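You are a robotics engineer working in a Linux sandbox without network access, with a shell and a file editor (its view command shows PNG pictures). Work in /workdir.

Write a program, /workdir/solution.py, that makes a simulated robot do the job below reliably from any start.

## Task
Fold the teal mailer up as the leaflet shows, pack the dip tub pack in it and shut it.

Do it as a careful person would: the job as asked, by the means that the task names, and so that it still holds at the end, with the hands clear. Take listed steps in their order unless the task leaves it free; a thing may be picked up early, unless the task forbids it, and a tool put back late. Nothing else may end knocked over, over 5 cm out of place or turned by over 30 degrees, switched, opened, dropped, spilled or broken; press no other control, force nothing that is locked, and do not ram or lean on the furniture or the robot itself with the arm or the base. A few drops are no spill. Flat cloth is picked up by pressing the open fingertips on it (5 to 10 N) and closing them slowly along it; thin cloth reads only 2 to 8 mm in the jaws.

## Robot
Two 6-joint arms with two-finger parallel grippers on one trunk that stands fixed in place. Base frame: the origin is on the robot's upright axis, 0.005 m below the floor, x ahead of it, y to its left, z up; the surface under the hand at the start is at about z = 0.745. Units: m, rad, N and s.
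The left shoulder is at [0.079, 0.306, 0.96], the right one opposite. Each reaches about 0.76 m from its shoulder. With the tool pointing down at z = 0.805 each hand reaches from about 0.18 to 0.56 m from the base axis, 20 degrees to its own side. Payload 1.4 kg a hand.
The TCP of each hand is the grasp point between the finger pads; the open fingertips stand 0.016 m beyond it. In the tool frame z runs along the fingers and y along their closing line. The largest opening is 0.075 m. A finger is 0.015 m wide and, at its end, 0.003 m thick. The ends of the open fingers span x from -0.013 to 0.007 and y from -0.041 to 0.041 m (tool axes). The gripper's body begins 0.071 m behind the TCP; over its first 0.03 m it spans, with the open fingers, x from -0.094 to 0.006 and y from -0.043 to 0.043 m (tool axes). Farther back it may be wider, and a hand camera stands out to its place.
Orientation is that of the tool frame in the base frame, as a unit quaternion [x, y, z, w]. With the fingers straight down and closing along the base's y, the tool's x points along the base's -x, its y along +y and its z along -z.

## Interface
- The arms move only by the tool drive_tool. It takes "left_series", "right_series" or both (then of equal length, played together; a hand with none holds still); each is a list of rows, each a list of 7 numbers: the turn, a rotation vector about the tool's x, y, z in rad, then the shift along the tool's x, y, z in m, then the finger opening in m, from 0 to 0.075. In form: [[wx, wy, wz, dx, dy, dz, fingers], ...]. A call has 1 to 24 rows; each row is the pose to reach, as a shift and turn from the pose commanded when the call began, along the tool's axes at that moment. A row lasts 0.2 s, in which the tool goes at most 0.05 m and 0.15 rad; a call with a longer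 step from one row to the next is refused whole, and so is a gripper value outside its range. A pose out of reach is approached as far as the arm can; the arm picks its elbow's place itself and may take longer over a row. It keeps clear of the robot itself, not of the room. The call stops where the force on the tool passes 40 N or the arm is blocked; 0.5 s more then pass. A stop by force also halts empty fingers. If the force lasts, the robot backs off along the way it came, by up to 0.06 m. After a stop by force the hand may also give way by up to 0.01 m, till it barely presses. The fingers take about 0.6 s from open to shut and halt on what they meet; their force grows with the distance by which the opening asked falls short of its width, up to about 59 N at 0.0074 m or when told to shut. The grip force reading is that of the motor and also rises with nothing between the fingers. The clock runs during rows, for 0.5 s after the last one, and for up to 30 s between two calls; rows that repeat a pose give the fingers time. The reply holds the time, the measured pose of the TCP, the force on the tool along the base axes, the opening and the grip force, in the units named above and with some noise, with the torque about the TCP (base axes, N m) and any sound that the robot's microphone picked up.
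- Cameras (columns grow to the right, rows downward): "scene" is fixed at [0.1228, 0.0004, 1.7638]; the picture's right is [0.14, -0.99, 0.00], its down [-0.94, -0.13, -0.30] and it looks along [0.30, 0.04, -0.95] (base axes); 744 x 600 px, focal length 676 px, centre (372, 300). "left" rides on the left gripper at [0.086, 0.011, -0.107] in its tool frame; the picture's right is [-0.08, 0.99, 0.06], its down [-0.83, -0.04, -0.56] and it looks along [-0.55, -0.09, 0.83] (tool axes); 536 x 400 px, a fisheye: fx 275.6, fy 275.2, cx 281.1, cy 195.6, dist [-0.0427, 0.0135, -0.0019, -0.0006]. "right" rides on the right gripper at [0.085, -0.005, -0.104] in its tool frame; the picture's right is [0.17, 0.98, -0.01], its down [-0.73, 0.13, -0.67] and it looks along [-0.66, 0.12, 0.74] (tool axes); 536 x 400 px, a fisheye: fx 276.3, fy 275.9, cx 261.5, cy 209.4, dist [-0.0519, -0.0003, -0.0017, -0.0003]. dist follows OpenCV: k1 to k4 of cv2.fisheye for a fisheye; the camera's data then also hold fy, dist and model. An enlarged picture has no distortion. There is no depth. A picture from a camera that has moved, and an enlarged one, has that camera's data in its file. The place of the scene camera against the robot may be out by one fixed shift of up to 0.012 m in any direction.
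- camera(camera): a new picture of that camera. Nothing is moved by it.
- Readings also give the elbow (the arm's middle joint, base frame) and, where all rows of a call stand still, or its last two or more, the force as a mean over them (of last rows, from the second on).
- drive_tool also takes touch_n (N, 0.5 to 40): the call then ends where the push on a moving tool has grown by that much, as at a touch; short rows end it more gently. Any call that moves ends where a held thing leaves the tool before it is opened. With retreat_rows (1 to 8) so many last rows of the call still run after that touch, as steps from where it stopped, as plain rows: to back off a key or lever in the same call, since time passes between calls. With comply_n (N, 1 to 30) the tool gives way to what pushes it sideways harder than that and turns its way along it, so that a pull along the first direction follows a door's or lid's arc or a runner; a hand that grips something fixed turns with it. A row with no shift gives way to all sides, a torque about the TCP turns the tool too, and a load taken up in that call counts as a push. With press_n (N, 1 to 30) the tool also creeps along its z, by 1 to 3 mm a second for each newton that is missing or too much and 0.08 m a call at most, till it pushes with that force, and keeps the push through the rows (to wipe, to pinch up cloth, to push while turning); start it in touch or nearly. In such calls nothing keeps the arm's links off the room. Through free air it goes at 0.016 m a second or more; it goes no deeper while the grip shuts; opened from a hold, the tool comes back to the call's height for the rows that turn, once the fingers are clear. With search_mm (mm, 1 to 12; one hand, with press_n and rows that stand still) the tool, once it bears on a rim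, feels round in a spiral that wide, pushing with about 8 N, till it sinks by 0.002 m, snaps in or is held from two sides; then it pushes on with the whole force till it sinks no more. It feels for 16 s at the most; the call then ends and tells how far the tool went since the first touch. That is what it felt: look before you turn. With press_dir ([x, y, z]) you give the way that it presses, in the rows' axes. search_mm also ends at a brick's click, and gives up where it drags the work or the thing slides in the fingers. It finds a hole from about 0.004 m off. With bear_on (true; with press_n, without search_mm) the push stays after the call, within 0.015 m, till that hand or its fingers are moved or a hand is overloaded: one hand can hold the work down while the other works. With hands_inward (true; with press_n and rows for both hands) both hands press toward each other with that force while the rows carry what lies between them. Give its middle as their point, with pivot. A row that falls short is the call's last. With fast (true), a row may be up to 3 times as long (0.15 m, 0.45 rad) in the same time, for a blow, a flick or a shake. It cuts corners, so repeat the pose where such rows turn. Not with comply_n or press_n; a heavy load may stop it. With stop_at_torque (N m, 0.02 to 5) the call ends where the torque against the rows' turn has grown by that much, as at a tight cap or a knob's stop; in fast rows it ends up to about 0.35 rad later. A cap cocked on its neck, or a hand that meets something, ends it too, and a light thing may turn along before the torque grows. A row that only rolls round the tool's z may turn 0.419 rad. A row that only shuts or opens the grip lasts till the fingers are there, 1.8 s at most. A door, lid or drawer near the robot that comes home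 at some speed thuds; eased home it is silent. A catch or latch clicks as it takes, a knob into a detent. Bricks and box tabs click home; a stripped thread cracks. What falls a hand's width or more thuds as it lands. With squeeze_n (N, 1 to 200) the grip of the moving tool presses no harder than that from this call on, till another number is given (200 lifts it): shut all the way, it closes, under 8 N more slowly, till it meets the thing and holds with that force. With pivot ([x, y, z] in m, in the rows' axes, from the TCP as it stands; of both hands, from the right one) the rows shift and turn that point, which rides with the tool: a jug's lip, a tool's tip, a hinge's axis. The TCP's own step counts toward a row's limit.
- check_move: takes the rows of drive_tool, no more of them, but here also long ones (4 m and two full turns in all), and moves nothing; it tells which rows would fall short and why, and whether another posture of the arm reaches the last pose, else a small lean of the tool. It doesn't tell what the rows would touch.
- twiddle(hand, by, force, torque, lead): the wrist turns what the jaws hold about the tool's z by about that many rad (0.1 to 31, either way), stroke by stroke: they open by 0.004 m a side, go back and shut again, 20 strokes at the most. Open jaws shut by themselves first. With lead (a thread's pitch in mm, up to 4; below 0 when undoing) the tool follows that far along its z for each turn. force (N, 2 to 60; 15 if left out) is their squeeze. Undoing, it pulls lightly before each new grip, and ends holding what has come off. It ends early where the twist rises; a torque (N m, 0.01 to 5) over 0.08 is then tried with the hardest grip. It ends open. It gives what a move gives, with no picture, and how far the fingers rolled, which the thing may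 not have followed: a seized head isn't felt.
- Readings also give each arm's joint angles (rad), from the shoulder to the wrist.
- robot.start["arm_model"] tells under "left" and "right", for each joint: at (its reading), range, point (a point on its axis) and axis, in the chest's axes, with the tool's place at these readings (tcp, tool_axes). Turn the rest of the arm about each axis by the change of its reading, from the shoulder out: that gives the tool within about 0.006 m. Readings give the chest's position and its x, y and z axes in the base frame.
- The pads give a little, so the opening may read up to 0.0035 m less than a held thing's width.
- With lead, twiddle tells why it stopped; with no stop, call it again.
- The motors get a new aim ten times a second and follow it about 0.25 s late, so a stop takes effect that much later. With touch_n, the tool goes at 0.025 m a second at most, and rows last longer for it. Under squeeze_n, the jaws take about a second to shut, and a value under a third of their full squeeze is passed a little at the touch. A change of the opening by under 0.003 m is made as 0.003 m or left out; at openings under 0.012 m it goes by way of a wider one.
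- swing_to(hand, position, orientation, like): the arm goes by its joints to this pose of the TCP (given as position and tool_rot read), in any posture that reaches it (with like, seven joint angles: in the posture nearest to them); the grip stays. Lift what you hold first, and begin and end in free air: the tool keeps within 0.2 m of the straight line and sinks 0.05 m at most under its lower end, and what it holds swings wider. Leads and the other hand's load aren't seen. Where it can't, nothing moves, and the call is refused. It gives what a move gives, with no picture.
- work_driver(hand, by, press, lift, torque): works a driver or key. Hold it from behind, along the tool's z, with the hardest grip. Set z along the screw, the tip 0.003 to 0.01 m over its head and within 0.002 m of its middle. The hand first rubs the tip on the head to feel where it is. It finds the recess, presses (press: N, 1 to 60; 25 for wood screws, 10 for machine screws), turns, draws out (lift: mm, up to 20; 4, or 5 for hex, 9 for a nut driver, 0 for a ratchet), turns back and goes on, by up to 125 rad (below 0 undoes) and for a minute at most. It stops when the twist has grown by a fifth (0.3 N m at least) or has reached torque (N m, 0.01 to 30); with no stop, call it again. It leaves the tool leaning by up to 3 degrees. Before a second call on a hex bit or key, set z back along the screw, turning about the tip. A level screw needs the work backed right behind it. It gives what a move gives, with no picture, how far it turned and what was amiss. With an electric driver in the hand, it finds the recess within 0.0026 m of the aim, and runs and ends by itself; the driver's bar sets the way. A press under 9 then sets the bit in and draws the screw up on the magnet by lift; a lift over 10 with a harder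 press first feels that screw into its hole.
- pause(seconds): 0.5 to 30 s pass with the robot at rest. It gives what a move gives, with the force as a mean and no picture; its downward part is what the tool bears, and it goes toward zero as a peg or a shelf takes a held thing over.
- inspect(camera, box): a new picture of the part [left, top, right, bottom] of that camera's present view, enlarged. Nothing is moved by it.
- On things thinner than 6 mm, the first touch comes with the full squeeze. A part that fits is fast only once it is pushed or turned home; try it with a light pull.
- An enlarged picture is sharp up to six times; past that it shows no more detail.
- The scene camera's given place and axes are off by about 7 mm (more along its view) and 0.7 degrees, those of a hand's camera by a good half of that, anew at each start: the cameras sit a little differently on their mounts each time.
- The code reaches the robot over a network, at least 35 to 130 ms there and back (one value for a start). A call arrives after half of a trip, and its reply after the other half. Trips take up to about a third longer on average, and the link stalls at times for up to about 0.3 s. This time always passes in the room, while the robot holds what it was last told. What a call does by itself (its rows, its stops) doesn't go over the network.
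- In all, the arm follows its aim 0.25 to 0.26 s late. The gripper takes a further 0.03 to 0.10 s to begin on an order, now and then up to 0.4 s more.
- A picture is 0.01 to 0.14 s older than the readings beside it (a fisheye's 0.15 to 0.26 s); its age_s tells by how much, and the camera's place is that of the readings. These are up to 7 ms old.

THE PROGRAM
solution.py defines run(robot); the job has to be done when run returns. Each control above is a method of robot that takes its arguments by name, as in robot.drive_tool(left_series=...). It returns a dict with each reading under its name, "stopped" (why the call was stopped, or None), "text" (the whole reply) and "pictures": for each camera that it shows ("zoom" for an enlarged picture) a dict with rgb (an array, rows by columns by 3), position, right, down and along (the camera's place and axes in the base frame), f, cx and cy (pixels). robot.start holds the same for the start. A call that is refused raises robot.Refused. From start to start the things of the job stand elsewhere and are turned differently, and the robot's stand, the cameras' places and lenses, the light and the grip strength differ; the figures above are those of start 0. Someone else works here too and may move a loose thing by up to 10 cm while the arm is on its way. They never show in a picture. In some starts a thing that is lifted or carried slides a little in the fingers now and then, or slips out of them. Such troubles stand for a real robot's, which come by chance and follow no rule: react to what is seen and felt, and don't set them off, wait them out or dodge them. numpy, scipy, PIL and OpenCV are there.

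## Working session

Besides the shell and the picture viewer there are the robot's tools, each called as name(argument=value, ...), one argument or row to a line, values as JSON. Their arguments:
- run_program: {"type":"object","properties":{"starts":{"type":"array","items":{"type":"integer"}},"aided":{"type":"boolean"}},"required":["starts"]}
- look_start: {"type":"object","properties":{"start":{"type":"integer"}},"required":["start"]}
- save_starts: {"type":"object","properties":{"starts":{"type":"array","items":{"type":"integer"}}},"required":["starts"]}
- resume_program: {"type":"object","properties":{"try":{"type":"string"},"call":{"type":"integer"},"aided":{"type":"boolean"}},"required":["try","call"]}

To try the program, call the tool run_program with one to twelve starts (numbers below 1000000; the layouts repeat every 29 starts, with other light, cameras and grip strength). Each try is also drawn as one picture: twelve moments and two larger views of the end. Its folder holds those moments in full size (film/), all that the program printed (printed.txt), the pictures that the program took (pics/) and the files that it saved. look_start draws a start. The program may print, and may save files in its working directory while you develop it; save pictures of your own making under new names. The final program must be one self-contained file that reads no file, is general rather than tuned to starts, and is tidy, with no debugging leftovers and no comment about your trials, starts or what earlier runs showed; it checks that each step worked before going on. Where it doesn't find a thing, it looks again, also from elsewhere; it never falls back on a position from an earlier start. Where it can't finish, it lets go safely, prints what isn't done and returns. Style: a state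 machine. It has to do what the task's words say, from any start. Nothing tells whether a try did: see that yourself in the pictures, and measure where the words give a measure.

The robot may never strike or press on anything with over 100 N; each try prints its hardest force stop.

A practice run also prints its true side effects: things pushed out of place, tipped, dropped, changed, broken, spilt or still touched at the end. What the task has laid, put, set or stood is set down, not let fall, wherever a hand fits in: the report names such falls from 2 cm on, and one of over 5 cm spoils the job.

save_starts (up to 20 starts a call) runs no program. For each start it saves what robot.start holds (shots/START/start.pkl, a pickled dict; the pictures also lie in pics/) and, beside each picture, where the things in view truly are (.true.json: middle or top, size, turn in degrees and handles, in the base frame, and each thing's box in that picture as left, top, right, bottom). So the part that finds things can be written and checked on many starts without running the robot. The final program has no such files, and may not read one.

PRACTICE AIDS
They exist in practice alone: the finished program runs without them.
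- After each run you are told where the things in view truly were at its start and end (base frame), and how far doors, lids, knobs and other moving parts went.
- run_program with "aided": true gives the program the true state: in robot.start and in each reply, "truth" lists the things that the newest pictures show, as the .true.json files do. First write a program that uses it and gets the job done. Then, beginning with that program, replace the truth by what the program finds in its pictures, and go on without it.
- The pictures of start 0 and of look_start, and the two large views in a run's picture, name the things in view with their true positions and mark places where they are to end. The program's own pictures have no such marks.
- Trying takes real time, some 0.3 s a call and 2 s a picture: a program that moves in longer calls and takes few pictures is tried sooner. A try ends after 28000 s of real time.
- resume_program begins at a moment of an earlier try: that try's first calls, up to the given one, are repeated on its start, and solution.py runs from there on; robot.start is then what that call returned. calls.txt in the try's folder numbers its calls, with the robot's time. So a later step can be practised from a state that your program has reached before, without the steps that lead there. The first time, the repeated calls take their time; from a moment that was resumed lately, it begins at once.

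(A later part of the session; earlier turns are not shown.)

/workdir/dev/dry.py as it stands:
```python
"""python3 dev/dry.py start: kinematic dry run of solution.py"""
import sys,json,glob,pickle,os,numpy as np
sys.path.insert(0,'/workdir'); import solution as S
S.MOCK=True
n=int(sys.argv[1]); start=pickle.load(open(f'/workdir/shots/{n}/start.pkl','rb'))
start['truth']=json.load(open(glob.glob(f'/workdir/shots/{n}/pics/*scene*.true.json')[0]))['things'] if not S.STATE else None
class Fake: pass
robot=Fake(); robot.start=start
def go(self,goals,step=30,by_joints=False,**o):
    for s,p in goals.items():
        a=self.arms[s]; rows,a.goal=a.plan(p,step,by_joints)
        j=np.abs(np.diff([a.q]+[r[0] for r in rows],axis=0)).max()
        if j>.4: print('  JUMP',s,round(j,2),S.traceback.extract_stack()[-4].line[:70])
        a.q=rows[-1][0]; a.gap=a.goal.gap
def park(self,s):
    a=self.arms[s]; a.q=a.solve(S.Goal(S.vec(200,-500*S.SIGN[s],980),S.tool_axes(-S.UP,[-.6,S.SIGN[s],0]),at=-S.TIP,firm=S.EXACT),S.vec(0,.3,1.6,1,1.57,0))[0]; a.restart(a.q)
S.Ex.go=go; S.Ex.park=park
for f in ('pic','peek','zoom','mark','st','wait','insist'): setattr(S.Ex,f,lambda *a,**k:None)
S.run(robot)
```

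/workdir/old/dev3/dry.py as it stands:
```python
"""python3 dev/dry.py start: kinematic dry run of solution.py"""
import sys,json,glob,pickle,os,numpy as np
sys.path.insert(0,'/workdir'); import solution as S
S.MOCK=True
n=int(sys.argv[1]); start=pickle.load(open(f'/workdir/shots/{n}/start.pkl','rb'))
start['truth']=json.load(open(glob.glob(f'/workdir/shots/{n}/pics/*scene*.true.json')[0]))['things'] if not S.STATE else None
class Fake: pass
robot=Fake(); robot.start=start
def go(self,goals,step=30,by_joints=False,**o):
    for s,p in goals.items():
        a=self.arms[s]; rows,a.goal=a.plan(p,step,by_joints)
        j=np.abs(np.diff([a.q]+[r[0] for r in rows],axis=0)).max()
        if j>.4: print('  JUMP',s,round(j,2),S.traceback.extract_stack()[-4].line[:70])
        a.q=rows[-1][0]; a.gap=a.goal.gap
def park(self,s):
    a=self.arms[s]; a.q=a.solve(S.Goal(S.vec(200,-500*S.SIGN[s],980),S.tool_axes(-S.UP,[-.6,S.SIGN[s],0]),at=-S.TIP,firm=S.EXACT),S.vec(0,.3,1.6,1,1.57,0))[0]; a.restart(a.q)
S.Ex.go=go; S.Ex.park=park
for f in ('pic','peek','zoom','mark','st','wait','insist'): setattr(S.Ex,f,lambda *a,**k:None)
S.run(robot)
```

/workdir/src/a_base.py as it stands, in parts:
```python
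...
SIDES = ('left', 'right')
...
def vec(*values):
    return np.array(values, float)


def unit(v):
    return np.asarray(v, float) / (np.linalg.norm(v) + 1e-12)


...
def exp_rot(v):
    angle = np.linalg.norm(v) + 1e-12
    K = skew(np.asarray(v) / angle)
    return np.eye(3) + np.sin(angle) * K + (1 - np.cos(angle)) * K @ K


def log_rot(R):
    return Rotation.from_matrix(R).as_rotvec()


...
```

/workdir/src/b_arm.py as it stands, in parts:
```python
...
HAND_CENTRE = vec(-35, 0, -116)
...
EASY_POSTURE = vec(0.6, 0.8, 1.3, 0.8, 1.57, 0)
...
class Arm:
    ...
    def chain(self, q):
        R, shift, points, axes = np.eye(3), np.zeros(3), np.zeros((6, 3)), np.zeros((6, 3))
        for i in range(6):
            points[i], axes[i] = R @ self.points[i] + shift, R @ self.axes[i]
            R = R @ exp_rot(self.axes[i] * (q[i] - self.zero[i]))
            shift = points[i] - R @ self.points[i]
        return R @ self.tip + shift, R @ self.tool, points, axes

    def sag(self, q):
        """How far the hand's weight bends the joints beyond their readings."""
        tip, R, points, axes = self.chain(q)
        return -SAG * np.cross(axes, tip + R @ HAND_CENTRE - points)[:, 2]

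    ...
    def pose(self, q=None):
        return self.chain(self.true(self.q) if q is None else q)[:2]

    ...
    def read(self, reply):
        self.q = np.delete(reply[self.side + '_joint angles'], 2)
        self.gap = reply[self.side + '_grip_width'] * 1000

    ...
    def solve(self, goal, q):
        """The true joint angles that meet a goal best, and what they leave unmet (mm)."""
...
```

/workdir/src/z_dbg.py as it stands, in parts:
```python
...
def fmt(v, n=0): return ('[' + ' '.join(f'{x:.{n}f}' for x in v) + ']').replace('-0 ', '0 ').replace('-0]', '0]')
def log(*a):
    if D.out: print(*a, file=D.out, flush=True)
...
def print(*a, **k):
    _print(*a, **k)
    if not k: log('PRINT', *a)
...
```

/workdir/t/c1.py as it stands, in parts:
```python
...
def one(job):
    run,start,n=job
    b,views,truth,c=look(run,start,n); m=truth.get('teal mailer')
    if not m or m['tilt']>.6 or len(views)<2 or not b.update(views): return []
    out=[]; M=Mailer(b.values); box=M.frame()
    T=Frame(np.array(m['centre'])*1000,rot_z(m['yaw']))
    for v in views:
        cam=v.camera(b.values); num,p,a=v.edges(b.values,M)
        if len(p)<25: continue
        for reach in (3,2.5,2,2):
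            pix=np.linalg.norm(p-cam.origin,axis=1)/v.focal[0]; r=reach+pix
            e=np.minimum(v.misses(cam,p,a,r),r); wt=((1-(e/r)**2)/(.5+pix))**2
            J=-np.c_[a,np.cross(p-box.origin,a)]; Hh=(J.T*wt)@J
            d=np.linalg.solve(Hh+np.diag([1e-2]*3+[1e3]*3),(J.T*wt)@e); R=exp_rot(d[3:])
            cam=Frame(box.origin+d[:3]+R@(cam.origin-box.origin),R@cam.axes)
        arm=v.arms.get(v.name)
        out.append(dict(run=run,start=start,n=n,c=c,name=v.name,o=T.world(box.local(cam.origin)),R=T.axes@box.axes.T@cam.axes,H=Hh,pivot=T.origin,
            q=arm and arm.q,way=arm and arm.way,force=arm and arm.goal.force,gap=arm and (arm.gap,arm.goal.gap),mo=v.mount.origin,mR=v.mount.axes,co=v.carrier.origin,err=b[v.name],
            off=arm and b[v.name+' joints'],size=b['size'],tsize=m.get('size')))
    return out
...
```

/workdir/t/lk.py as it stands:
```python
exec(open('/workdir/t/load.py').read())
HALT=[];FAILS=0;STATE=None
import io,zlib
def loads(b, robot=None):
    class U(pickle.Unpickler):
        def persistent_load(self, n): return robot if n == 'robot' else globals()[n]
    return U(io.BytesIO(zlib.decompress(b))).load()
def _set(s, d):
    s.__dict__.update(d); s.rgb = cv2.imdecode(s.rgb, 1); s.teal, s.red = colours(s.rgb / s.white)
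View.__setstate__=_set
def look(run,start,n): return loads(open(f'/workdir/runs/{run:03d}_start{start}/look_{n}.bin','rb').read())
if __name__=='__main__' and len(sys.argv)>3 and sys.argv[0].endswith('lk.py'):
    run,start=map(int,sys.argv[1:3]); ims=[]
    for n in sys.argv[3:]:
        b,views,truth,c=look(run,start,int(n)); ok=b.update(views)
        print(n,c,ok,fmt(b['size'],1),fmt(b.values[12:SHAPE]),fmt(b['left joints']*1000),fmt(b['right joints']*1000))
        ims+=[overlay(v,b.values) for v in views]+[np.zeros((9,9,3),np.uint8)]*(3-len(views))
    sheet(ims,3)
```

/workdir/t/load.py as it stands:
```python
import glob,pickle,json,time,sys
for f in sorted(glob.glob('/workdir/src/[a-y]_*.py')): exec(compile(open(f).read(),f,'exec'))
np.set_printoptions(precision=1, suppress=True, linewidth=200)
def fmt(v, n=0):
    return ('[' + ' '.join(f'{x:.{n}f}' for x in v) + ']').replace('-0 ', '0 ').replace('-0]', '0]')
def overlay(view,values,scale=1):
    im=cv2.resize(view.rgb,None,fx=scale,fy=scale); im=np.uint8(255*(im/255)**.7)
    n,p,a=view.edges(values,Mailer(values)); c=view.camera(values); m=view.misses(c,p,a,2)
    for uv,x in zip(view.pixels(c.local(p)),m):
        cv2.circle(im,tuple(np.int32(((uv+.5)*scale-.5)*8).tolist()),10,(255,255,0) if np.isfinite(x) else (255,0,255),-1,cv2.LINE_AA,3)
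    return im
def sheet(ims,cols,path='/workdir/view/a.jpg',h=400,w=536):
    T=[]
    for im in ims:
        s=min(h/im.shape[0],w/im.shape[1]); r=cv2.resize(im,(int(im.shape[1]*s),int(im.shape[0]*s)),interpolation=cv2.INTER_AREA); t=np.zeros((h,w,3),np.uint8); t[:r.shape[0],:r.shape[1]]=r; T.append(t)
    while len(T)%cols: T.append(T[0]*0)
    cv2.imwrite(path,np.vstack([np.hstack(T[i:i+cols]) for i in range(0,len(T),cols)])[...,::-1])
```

```bash
cd /workdir && cat > t/c2.py <<'E'
exec(open('/workdir/t/lk.py').read())
R=pickle.load(open('/workdir/t/c1.pkl','rb'))
def W(r):
    C=np.linalg.inv(r['H']+np.diag([1e-2]*3+[1e3]*3))*4+np.diag([.7**2]*3+[.003**2,.003**2,.006**2]); return np.linalg.cholesky(np.linalg.inv(C)).T
def diff(r,o,Rm):
    w=log_rot(r['R']@Rm.T); return np.r_[r['o']-r['pivot']-exp_rot(w)@(o-r['pivot']),w]
if __name__=='__main__' and sys.argv[0].endswith('c2.py'):
  for run,start in sorted({(r['run'],r['start']) for r in R}):
    b,views,_,_=look(run,start,3); arms=views[0].arms
    S=[r for r in R if r['start']==start and r['name']=='scene']
    print('#',start,'scene',fmt(np.median([diff(r,r['co'],r['mR']) for r in S],0)*vec(1,1,1,1e3,1e3,1e3)))
    for side in SIDES:
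        D=sorted([r for r in R if r['start']==start and r['name']==side and np.linalg.norm(r['force'])<1],key=lambda r:r['n']); arm=arms[side]
        def res(x,raw=False):
            out=[]
            for r in D:
                tip,Rt=arm.pose(r['q']+arm.sag(r['q'])+x[:6]); Rt=Rt@exp_rot(x[6:9])
                d=diff(r,tip+Rt@(r['mo']+r['err'][:3]+x[9:12]),Rt@r['mR']); out.append(d if raw else W(r)@d)
            return np.array(out) if raw else np.r_[np.concatenate(out),x[:6]/.03,x[6:9]/pr[0],x[9:]/pr[1]]
        for pr in ((.005,.4),(.05,10)):
            s=least_squares(res,np.zeros(12),loss='soft_l1',x_scale=[.01]*9+[1]*3)
            print(side[0],len(D),fmt(s.x[:6]*1e3),fmt(s.x[6:9]*1e3),fmt(s.x[9:]),'cost',int(s.cost),'rms',fmt(np.sqrt(np.median(res(s.x,1)**2,0))*1.5*vec(1,1,1,1e3,1e3,1e3),1),'filter',fmt(D[-1]['off']*1e3) if pr[1]<1 else '')
E
time python3 t/c2.py
```

```text
# 1 scene [8 17 -6 -1 1 9]
l 28 [-10 0 -6 -2 -22 22] [4 -5 -2] [0 0 -1] cost 2774 rms [2.3 2.7 1.3 11.9 6.5 17.5] filter [-8 1 3 -11 -21 29]
l 28 [-8 2 -6 -4 -23 6] [4 -6 -18] [0 0 -2] cost 2770 rms [2.0 2.5 1.1 10.3 5.7 16.0] filter 
r 21 [6 -23 22 -31 7 -32] [-9 2 2] [0 -1 0] cost 2936 rms [1.7 1.5 1.3 11.2 10.2 12.7] filter [7 -3 8 -22 15 -40]
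r 21 [8 -21 13 -23 9 -9] [-13 -1 -22] [2 -3 2] cost 2929 rms [2.6 1.1 1.7 11.7 9.2 13.9] filter 
# 3 scene [-2 7 -4 2 8 5]
l 30 [-26 -18 20 -29 -62 0] [-2 4 -1] [0 0 -1] cost 3038 rms [3.2 2.1 1.3 10.3 7.7 14.3] filter [-20 3 14 -35 -60 6]
l 30 [-25 -14 18 -29 -62 0] [-4 3 -1] [1 0 -2] cost 3034 rms [2.8 2.0 1.2 8.8 7.1 13.6] filter 
r 29 [-6 -10 7 -15 -15 -17] [-1 -1 -1] [1 0 0] cost 3234 rms [3.5 1.9 2.1 15.4 9.9 11.2] filter [-4 4 6 -17 -5 -18]
r 29 [-5 -8 3 -13 -14 -5] [-1 -3 -13] [2 0 -1] cost 3231 rms [3.3 2.1 1.7 14.4 9.8 12.7] filter 
# 6 scene [9 3 -5 0 1 -2]
l 9 [-10 -40 40 -20 -39 93] [-54 -4 0] [0 0 0] cost 2877 rms [7.7 12.6 4.2 15.2 22.3 210.5] filter [-20 4 -1 -25 -28 -25]
l 9 [-116 253 -98 -243 11 28] [12 -21 -146] [-19 -88 -58] cost 2804 rms [33.4 21.5 14.6 35.7 31.6 453.8] filter 
r 9 [-2 6 6 -99 -108 411] [315 -4 2] [0 0 0] cost 2607 rms [53.7 53.9 2.8 95.7 43.5 740.4] filter [17 -11 12 -71 26 -26]
r 9 [-171 453 -146 -497 -2778 7] [2059 1828 155] [0 -20 216] cost 2153 rms [5.2 10.4 28.8 215.0 230.4 121.9] filter 
# 11 scene [-2 -8 -7 -6 9 -1]
l 17 [-4 24 -33 36 -19 22] [-12 0 -2] [0 0 1] cost 2763 rms [1.9 7.0 2.6 10.6 7.1 14.6] filter [-5 -14 14 28 -7 19]
l 17 [-8 4 -35 60 -20 4] [-13 -1 -16] [0 4 7] cost 2749 rms [3.3 4.0 3.1 7.7 6.3 13.3] filter 
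r 19 [16 -1 -25 49 52 47] [-1 5 5] [0 -2 5] cost 2834 rms [2.4 4.6 1.8 11.3 6.2 14.6] filter [27 -11 -3 49 64 45]
r 19 [18 0 -44 68 48 11] [1 4 42] [2 -5 8] cost 2806 rms [1.6 3.3 1.6 12.3 6.9 15.1] filter 
# 21 scene [7 4 6 2 -9 1]
l 30 [0 80 -130 141 -11 -12] [-5 2 1] [2 0 4] cost 3138 rms [2.3 4.3 5.6 12.8 10.3 9.0] filter [-57 3 17 75 1 -8]
l 30 [-3 76 -132 147 -9 -4] [-4 0 11] [3 0 7] cost 3120 rms [1.9 4.3 4.5 12.4 11.4 8.7] filter 
r 22 [9 -40 45 -64 12 -13] [-1 -3 2] [0 -1 -3] cost 2999 rms [4.5 2.2 2.2 14.1 8.5 9.6] filter [64 -7 10 -51 10 -13]
r 22 [11 -37 41 -61 12 -3] [-2 -5 -7] [0 -2 -3] cost 2990 rms [3.7 2.4 2.5 12.7 8.4 10.4] filter 
# 24 scene [-22 7 -9 3 13 4]
l 26 [1 14 -30 32 5 26] [6 -4 0] [0 0 0] cost 3038 rms [1.1 2.9 1.2 9.2 11.7 8.7] filter [1 -5 6 16 8 29]
l 26 [0 13 -32 35 5 7] [6 -6 -19] [1 -1 1] cost 3036 rms [1.1 2.8 1.2 9.3 11.3 7.5] filter 
r 24 [4 3 -21 21 7 -45] [4 5 2] [1 -1 1] cost 3066 rms [2.1 2.7 1.2 3.9 8.6 15.6] filter [11 -7 1 14 12 -44]
r 24 [5 2 -30 32 9 -12] [3 2 -32] [3 -3 3] cost 3055 rms [2.3 2.2 1.3 3.9 10.0 15.2] filter 
real	0m24.325s
user	0m24.439s
sys	0m0.036s
```

```bash
cd /workdir && sed -i "s/q=arm and arm.q,way=arm and arm.way/q=arm and v.postures[v.name][0]-arm.sag(v.postures[v.name][0]),way=arm and arm.way*(not c.startswith('calib'))/" t/c1.py && OMP_NUM_THREADS=1 python3 t/c1.py >/dev/null && python3 t/c2.py
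```

```text
# 1 scene [8 17 -6 -1 1 9]
l 28 [-15 -9 4 -5 -23 22] [2 -4 0] [0 0 -1] cost 63 rms [1.8 1.9 0.9 9.0 7.8 18.6] filter [-8 1 3 -11 -21 29]
l 28 [-13 -5 3 -7 -23 6] [1 -5 -16] [0 -1 -2] cost 61 rms [1.3 1.8 1.0 8.9 7.5 17.6] filter 
r 21 [6 -21 16 -23 11 -34] [-7 2 -1] [0 0 0] cost 52 rms [1.6 1.1 1.4 9.6 8.1 8.7] filter [7 -3 8 -22 15 -40]
r 21 [6 -21 14 -21 11 -9] [-8 1 -26] [0 -1 1] cost 50 rms [1.7 1.1 1.6 8.9 7.6 7.4] filter 
# 3 scene [-2 7 -4 2 8 5]
l 30 [-25 -18 21 -31 -61 -1] [-1 3 2] [0 0 -1] cost 80 rms [2.2 2.1 1.3 6.3 8.1 10.0] filter [-20 3 14 -35 -60 6]
l 30 [-25 -13 18 -32 -61 0] [-3 3 3] [0 -1 -2] cost 75 rms [2.0 1.8 1.1 6.0 7.9 10.5] filter 
r 29 [-5 -12 9 -15 -10 -17] [-2 -3 -4] [1 1 0] cost 112 rms [2.9 1.7 1.8 11.6 7.1 9.8] filter [-4 4 6 -17 -5 -18]
r 29 [-5 -9 6 -15 -10 -5] [-2 -5 -15] [1 1 -1] cost 107 rms [2.6 2.2 1.5 12.1 6.8 9.4] filter 
# 6 scene [9 3 -5 0 1 -2]
l 9 [-11 -33 28 -29 -24 -30] [4 0 4] [0 -1 0] cost 24 rms [2.1 0.5 2.5 1.8 3.1 5.4] filter [-20 4 -1 -25 -28 -25]
l 9 [-9 -17 18 -32 -26 -8] [1 1 26] [0 -2 -3] cost 19 rms [1.4 0.6 1.5 1.7 3.2 4.9] filter 
r 9 [26 -44 40 -72 29 -11] [7 -7 -2] [0 0 0] cost 52 rms [1.7 1.5 2.6 7.1 12.9 16.7] filter [17 -11 12 -71 26 -26]
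r 9 [22 -40 41 -76 24 -4] [12 -3 -12] [-1 1 -1] cost 48 rms [2.2 1.9 2.1 7.4 10.3 14.3] filter 
# 11 scene [-2 -8 -7 -6 9 -1]
l 17 [-9 13 -29 39 -12 17] [-6 2 0] [0 0 3] cost 82 rms [1.1 4.5 2.2 4.9 4.7 8.0] filter [-5 -14 14 28 -7 19]
l 17 [-12 11 -33 48 -13 4] [-8 1 -10] [1 0 5] cost 71 rms [1.4 3.0 1.9 5.3 5.5 9.1] filter 
r 19 [11 -2 -22 53 59 42] [-3 2 1] [0 0 4] cost 98 rms [3.8 5.0 1.2 7.9 5.2 8.9] filter [27 -11 -3 49 64 45]
r 19 [10 -9 -25 60 59 10] [-4 4 33] [0 0 7] cost 85 rms [2.3 4.3 0.9 7.4 5.5 9.1] filter 
# 21 scene [7 4 6 2 -9 1]
l 30 [-6 71 -115 133 -14 -14] [-6 5 3] [1 -1 6] cost 248 rms [2.6 4.0 3.4 10.0 5.2 8.2] filter [-57 3 17 75 1 -8]
l 30 [-8 71 -119 139 -13 -5] [-7 4 14] [2 -1 8] cost 227 rms [3.0 3.6 3.1 10.6 5.2 7.3] filter 
r 22 [12 -28 27 -48 14 -16] [-1 -7 0] [1 0 -2] cost 101 rms [1.8 2.7 2.3 8.0 8.7 12.5] filter [64 -7 10 -51 10 -13]
r 22 [14 -24 21 -44 15 -4] [-2 -11 -11] [2 -1 -4] cost 90 rms [2.2 2.2 2.6 8.5 8.2 11.1] filter 
# 24 scene [-22 7 -9 3 13 4]
l 26 [-2 8 -23 28 5 24] [5 -3 1] [0 0 1] cost 74 rms [0.8 2.9 1.0 4.2 8.8 6.0] filter [1 -5 6 16 8 29]
l 26 [-3 6 -22 29 5 6] [6 -3 -17] [0 -1 2] cost 71 rms [0.8 2.6 0.9 4.5 9.4 6.7] filter 
r 24 [2 -2 -15 19 8 -44] [6 6 -1] [1 0 1] cost 73 rms [1.7 2.3 0.9 6.2 5.0 11.2] filter [11 -7 1 14 12 -44]
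r 24 [2 -3 -17 22 8 -11] [7 4 -34] [1 -1 2] cost 66 rms [1.7 1.8 0.9 6.4 4.6 12.0] filter 
```

```bash
cd /workdir && cat > t/c3.py <<'E'
exec(open('/workdir/t/c2.py').read())
from scipy.optimize import minimize
sets=[]
for run,start in sorted({(r['run'],r['start']) for r in R}):
    b,views,_,_=look(run,start,3); arms=views[0].arms
    for side in SIDES:
        D=sorted([r for r in R if r['start']==start and r['name']==side and np.linalg.norm(r['force'])<1],key=lambda r:r['n']); arm=arms[side]
        keep=[]
        for r in D:
            if all(np.abs(r['q']-k['q']).max()>.15 for k in keep): keep.append(r)
        Y=[];F={}
        for r in keep:
            q=r['q']+arm.sag(r['q'])+D[-1]['off']*.8; tip,Rt,P,A=arm.chain(q); w=W(r); pv=r['pivot']
            rot=lambda ax,p: np.c_[np.cross(ax,pv-p),ax].T; tr=lambda ax: np.c_[ax,np.zeros_like(ax)].T
            J=rot(A,P); Y.append(w@(diff(r,tip+Rt@(r['mo']+r['err'][:3]),Rt@r['mR'])+J@D[-1]['off']*.8))
            tq=-np.cross(A,tip+Rt@HAND_CENTRE-P)[:,2]; dq=r['q']-EASY_POSTURE
            L=[unit(P[2]-P[1]),unit(P[3]-P[2]),unit(P[4]-P[3])]
            f=dict(off=J*.001,mrot=rot(Rt.T,tip)*.001,mshift=tr(Rt.T),gain=J*dq*.001,ecc=np.c_[J*np.sin(q),J*np.cos(q)]*.001,ecc2=np.c_[J*np.sin(2*q),J*np.cos(2*q)]*.001,
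              length=tr(np.array(L)),base=tr(np.eye(3)),basez=tr(np.eye(3)[2:]),tilt=rot(np.eye(3)[:2],P[0])*.001,side=tr(A[1:2]),sag=(J*tq)[:,1:3]*1e-5,sagw=(J*tq)[:,3:]*1e-5,
              grav=J*np.tanh(tq/10)*.001,way=J*r['way']*.001,twist=np.hstack([rot(np.array([l,np.cross(l,A[1])]),p) for l,p in zip(L,P[2:])])*.001)
            for k in f: F.setdefault(k,[]).append(w@f[k])
        from scipy.linalg import block_diag
        G={k:np.vstack(v) for k,v in F.items()}; G['play']=block_diag(*F['off']); G['noise']=np.eye(6*len(keep))
        sets.append((start,side,np.concatenate(Y),G))
def nll(s,names,each=False):
    t=[]
    for _,_,y,G in sets:
        C=sum(np.exp(2*x)*G[k]@G[k].T for k,x in zip(names,s))+1e-3*np.eye(len(y)); Lc=np.linalg.cholesky(C); z=np.linalg.solve(Lc,y); t.append(z@z/2+np.log(np.diag(Lc)).sum())
    return t if each else sum(t)
def fit(names):
    s=minimize(nll,np.log([{'off':25,'noise':1}.get(k,4) for k in names]),args=(names,),method='L-BFGS-B',options=dict(maxiter=25)); print(f'{s.fun:.0f}',' '.join(f'{k}={np.exp(x):.1f}' for k,x in zip(names,s.x)),flush=True); return s.x
base=['off','mrot','play','noise']
if sys.argv[0].endswith('c3.py'):
  print([len(s[2])//6 for s in sets]); fit(base)
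  for k in sets[0][3]:
    if k not in base: fit(base+[k])
  fit(list(sets[0][3]))
E
time OMP_NUM_THREADS=1 python3 t/c3.py
```

```text
[17, 15, 18, 19, 7, 7, 13, 17, 17, 16, 18, 18]
1323 off=35.4 mrot=4.2 play=4.3 noise=1.0
1282 off=34.7 mrot=3.9 play=3.8 noise=1.0 mshift=1.7
1161 off=34.4 mrot=4.5 play=1.8 noise=1.1 gain=11.1
1154 off=34.1 mrot=4.4 play=1.8 noise=1.1 ecc=10.8
1152 off=35.2 mrot=4.5 play=1.8 noise=1.0 ecc2=5.6
1278 off=30.1 mrot=4.1 play=3.8 noise=1.0 length=3.5
837 off=25.2 mrot=4.7 play=2.0 noise=0.7 base=6.7
1315 off=36.5 mrot=4.1 play=4.2 noise=1.0 basez=3.4
1286 off=35.8 mrot=4.2 play=3.6 noise=1.1 tilt=9.7
1273 off=33.8 mrot=4.3 play=3.8 noise=1.0 side=4.3
1298 off=40.5 mrot=4.1 play=3.7 noise=1.1 sag=6.3
1294 off=35.7 mrot=4.3 play=3.5 noise=1.1 sagw=14.0
1313 off=35.2 mrot=3.7 play=4.0 noise=1.0 grav=5.6
1307 off=35.5 mrot=4.2 play=4.0 noise=1.0 way=2.5
1300 off=34.5 mrot=4.0 play=3.7 noise=1.0 twist=5.3
698 off=23.7 mrot=4.4 mshift=0.0 gain=0.2 ecc=0.5 ecc2=0.1 length=0.1 base=6.4 basez=0.7 tilt=9.8 side=1.0 sag=0.1 sagw=2.2 grav=0.2 way=1.6 twist=0.5 play=1.3 noise=0.6
real	0m4.409s
user	0m4.372s
sys	0m0.036s
```

```bash
cd /workdir; cat > t/c4.py <<'E'
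exec(open('/workdir/t/c3.py').read())
names=base+['base','tilt','way','sagw','mshift']; s=fit(names)
for st,side,y,G in sets:
    C=sum(np.exp(2*x)*G[k]@G[k].T for k,x in zip(names,s)); al=np.linalg.solve(C,y)
    print(st,side[0],*[k+fmt(np.exp(2*x)*G[k].T@al) for k,x in zip(names,s) if k in('off','base','tilt','way','sagw')])
E
OMP_NUM_THREADS=1 python3 t/c4.py; grep -n "table_frame\|\['table'\]\|\.offset\|\.chain(\|\.pose(" src/[a-j]*.py | cut -c1-60 | wc -l; cat t/dry.py
```

```text
700 off=24.0 mrot=4.4 play=1.3 noise=0.6 base=6.4 tilt=9.9 way=1.6 sagw=2.6 mshift=0.1
1 l off[-8 0 2 -7 -18 28] base[0 2 2] tilt[0 -5] way[-2 0 0 -2 -1 0] sagw[3 -1 0]
1 r off[6 8 1 -18 16 -37] base[-3 1 -1] tilt[4 -19] way[-3 0 1 -2 -2 -2] sagw[2 0 0]
3 l off[-18 0 16 -36 -59 6] base[-1 3 2] tilt[0 -11] way[-2 0 0 -2 -1 -2] sagw[2 -1 -1]
3 r off[4 11 4 -17 -2 -8] base[-1 -1 0] tilt[2 -23] way[-1 0 1 -3 -2 -2] sagw[3 -2 0]
6 l off[-4 -3 1 -25 -27 -27] base[-5 4 3] tilt[0 -6] way[0 2 1 0 0 -1] sagw[-1 0 0]
6 r off[1 -5 3 -65 25 -26] base[-16 2 2] tilt[2 -13] way[-1 1 1 0 0 -1] sagw[0 0 0]
11 l off[-3 -3 12 25 -3 16] base[11 0 -1] tilt[-3 -10] way[-2 -1 2 -1 0 -1] sagw[1 2 0]
11 r off[21 -4 2 41 64 44] base[10 1 -3] tilt[8 -9] way[-1 -1 0 -1 -2 -2] sagw[1 -1 0]
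21 l off[2 3 13 82 1 -7] base[25 1 -1] tilt[-3 -11] way[-1 -1 1 -1 0 -2] sagw[1 1 0]
21 r off[5 7 5 -54 12 -13] base[-11 0 3] tilt[0 -16] way[-2 -1 0 -1 -2 -1] sagw[0 0 0]
24 l off[8 -3 5 20 8 30] base[8 4 -2] tilt[-3 -10] way[-2 0 1 -1 -1 -2] sagw[0 1 0]
24 r off[6 5 -6 16 14 -42] base[4 1 -2] tilt[4 -13] way[-2 -1 1 -1 -1 1] sagw[4 0 0]
34
"""kinematic dry run: dry.py start..."""
exec(open('/workdir/t/load.py').read())
import traceback
class Fake: Refused=KeyError
def caller(): return next(f'{f.name}:{f.lineno}' for f in traceback.extract_stack()[-2::-1] if f.name not in ('go','move','<lambda>','plan','<dictcomp>','say','turn_for','stand_by','free','let_go'))
def say(kind,side,value,text=''):
    k=(caller(),kind,side[0])
    if value>SAID.get(k,(-1e9,))[0]: SAID[k]=(value,text)
def go(self,goals,step=30,by_joints=False,**o):
    paths={}
    for s,p in goals.items():
        a=self.arms[s]; qs=[a.q]
        for g in p:
            try: rows,a.goal=a.plan([g],step,by_joints)
            except Trouble as e:
                g2=Goal(*[old if new is None else new for old,new in zip(a.goal,g._replace(firm=LOOSE) if g.axes is not None and g.firm is None else g)]); q,u=a.solve(g2,EASY_POSTURE if by_joints else a.q)
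                say('UNMET',s,u,fmt(q,1)); a.goal=g2._replace(axes=a.pose(q)[1]); rows=[(q-a.offset,g2.gap,g2.force)]
            a.row=rows[-1]; a.q=rows[-1][0]; qs+=[r[0] for r in rows]
            if g.axes is not None:
                d=np.degrees(log_rot(g.axes.T@a.goal.axes))
                if np.linalg.norm(d)>DEV and not by_joints: say('dev',s,np.linalg.norm(d),fmt(d))
        j=np.abs(np.diff(qs,axis=0)).max()
        if j>.45: say('jump',s,j*100)
        a.gap=a.goal.gap+2*(a.goal.gap==0 and (J.holds[s] not in (None,'ears','floor') or caller().startswith('pinch:'))); paths[s]=qs
    for i in range(0,max(map(len,paths.values()))+1,2):
        v=Fake(); v.name='scene'; v.arms=self.arms; v.postures={s:(paths[s][min(i,len(paths[s])-1)] if s in paths else a.q,a.gap) for s,a in self.arms.items()}
        L,R=np.split(View.balls(v,J.belief.values),2); d=(np.linalg.norm(L[:,None,:3]-R[:,:3],axis=2)-L[:,3:]-R[:,3]).min()
        if d<5: say('ARMS','both',-d)
        if HIT:
            M=Mailer(J.belief.values); P=[(k,c.mean(0)+t*(p-c.mean(0))) for k,c in enumerate(M.corners) for p in M.points[EDGE_PANEL==k][::3] for t in (.2,.6)]
            pts=np.vstack([M.points,[p for _,p in P]]); pan=np.r_[EDGE_PANEL,[k for k,_ in P]]
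            for s,B in (('left',L),('right',R)):
                if s not in paths: continue
                for name,b in (('fin',B[[3,4,8,9]]-(0,0,0,6)),('body',B[10:])):
                    D=(np.linalg.norm(b[:,None,:3]-pts,axis=2)-b[:,3:]).min(0)
                    if D.min()<HIT: say(name+' '+PANELS[pan[D.argmin()]],s,-D.min())
Hands.go=go; Hands.wait=lambda s,t:None
def park(self,s):
    a=self.arms[s]; a.q=a.solve(Goal(vec(200,-500*SIGN[s],980),tool_axes(-UP,[-.6,SIGN[s],0]),at=-TIP,firm=EXACT),vec(0,.3,1.6,1,1.57,0))[0]; a.restart(a.q)
Hands.park=park; Bench.require=lambda *a:None
for f in ('look','find','calibrate'): setattr(Eyes,f,lambda *a:None)
Eyes.pack=lambda s,v: W.pack.copy()
old=PackSteps.set_pack_down
def spd(self,goal):
    old(self,goal); y=goal.axes[:,1]; W.pack=vec(*goal.point[:2],np.degrees(np.arctan2(y[1],y[0]))+90)
PackSteps.set_pack_down=spd
DEV=float(sys.argv[1]); import os; HIT=float(os.environ.get('HIT',0)); NOISE=int(os.environ.get('NOISE',0))
for n in map(int,sys.argv[2:]):
    s=pickle.load(open(f'shots/{n}/start.pkl','rb')); T={t['name']:t for f in sorted(glob.glob(f'shots/{n}/pics/*.true.json')) for t in json.load(open(f))['things']}
    r=Fake(); r.start=s; r.camera=lambda camera:s; J=Job(r); e=J.eyes; W=Fake(); SAID={}
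    e.overview=e.view('scene'); e.belief.search(e.overview); e.take_in([e.overview]); lf=e.leaflet(); e.leaflet=lambda:lf; e.view=lambda *a:None
    m=T['teal mailer']; J.belief.values[6:8]+=np.array(m['centre'][:2])*1000-J.where()[:2]-(5,0); J.belief.values[3]=m['centre'][2]*1000-4
    for a in J.hands.arms.values(): a.table=J.belief.values[3]
    if NOISE:
        rng=np.random.default_rng(n+100*NOISE)
        for a in J.hands.arms.values(): a.offset=rng.normal(0,.025,6); J.belief.values[INDEX[a.side+' joints']]=a.offset
        def jiggle(*a): J.belief.values[6:9]+=rng.normal(0,1,3)*((8,8,4) if J.belief['lift'][1]>20 else (2,2,.7))
        Eyes.look=jiggle
    t=T['dip tub pack']; W.pack=vec(t['centre'][0]*1000-5,t['centre'][1]*1000,t['yaw']); head=f"{n} {fmt(J.where())} pack{fmt(W.pack)}"
    while (st:=J.next_state()) and J.tries[st]<2:
        J.tries[st]+=1; getattr(J,st[0])(*st[1:])
        if st[0]=='align': J.belief.put(J.place(J.blank_x,70,-92),1,1)
        if st[0]=='park_pack': head+='>'+fmt(W.pack)
    print(head,f'x{J.blank_x:.0f}/{J.box_x:.0f}',st or '')
    for k,(v,text) in SAID.items(): print('   ',*k,f'{v:.0f}',text)
```

```bash
cd /workdir && cp -r src old_src_085 && grep -n "table_frame\|\['table'\]\|\.offset\|\.chain(\|joints'\|values\[[0-9:]" src/[a-j]*.py src/z*.py | cut -c5-170
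```

```text
b_arm.py:58:        self.offset, self.table, self.caution = np.zeros(6), USUAL_TABLE, 0
b_arm.py:70:        tip, R, points, axes = self.chain(q)
b_arm.py:74:        return q + self.offset + self.sag(q)
b_arm.py:77:        return self.chain(self.true(self.q) if q is None else q)[:2]
b_arm.py:80:        self.offset, self.table = offset, table
b_arm.py:85:        tip, _, points, axes = self.chain(q)
b_arm.py:98:        """How far a posture is from the goal, and how deep in the table, the robot's shelf and the joints' ends."""
b_arm.py:99:        tip, R, points, axes = self.chain(q)
b_arm.py:104:        aimed = hull + (np.cross(axes, tip - points) @ goal.force / STIFFNESS - self.offset) @ moves
b_arm.py:108:        past = q - np.clip(q, self.low + self.offset + 0.09, self.high + self.offset - 0.09)
c_model.py:69:def table_frame(height, slope_x, slope_y):
c_model.py:80:        self.size, table, (x, y, yaw, lift, pitch, roll) = values[:3], table_frame(*values[3:6]), values[6:12]
c_model.py:84:        for outline, parent, angle in zip(self.outlines[1:], PARENT[1:], values[12:]):
d_see.py:11:           **{side + ' joints': (0.02, 0.02, 0.025, 0.03, 0.03, 0.03) for side in SIDES},
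d_see.py:44:            offset = values[INDEX[self.name + ' joints']] + values[INDEX[self.name + ' play']]
d_see.py:62:        camera, table = self.camera(values), table_frame(*values[INDEX['table']])
d_see.py:80:            tip, R, joints, _ = self.arms[side].chain(q + values[INDEX[side + ' joints']])
d_see.py:153:    """A Gaussian estimate of the mailer's shape and of how far the cameras and the joints' readings are off."""
d_see.py:158:        self.values[:9] = *USUAL_SIZE, USUAL_TABLE, -6, 0, 400, 0, -90
d_see.py:179:        table = table_frame(*self['table'])
d_see.py:190:        for i in np.concatenate([INDEX.get(view.name + part, []) for part in ('', ' joints', ' play')]).astype(int):
d_see.py:201:            moves = np.array([Mailer(values[:SHAPE] + 0.01 * row).points - mailer.points for row in np.eye(SHAPE)]) * 100
d_see.py:259:        cell, camera, level = 4, view.camera(self.values), self['table'][0]
d_see.py:307:            arm.recalibrate(self.belief[side + ' joints'] + self.belief[side + ' play'] / 2, self.belief['table'][0])
e_bench.py:29:        table = table_frame(*self.belief['table'])
```

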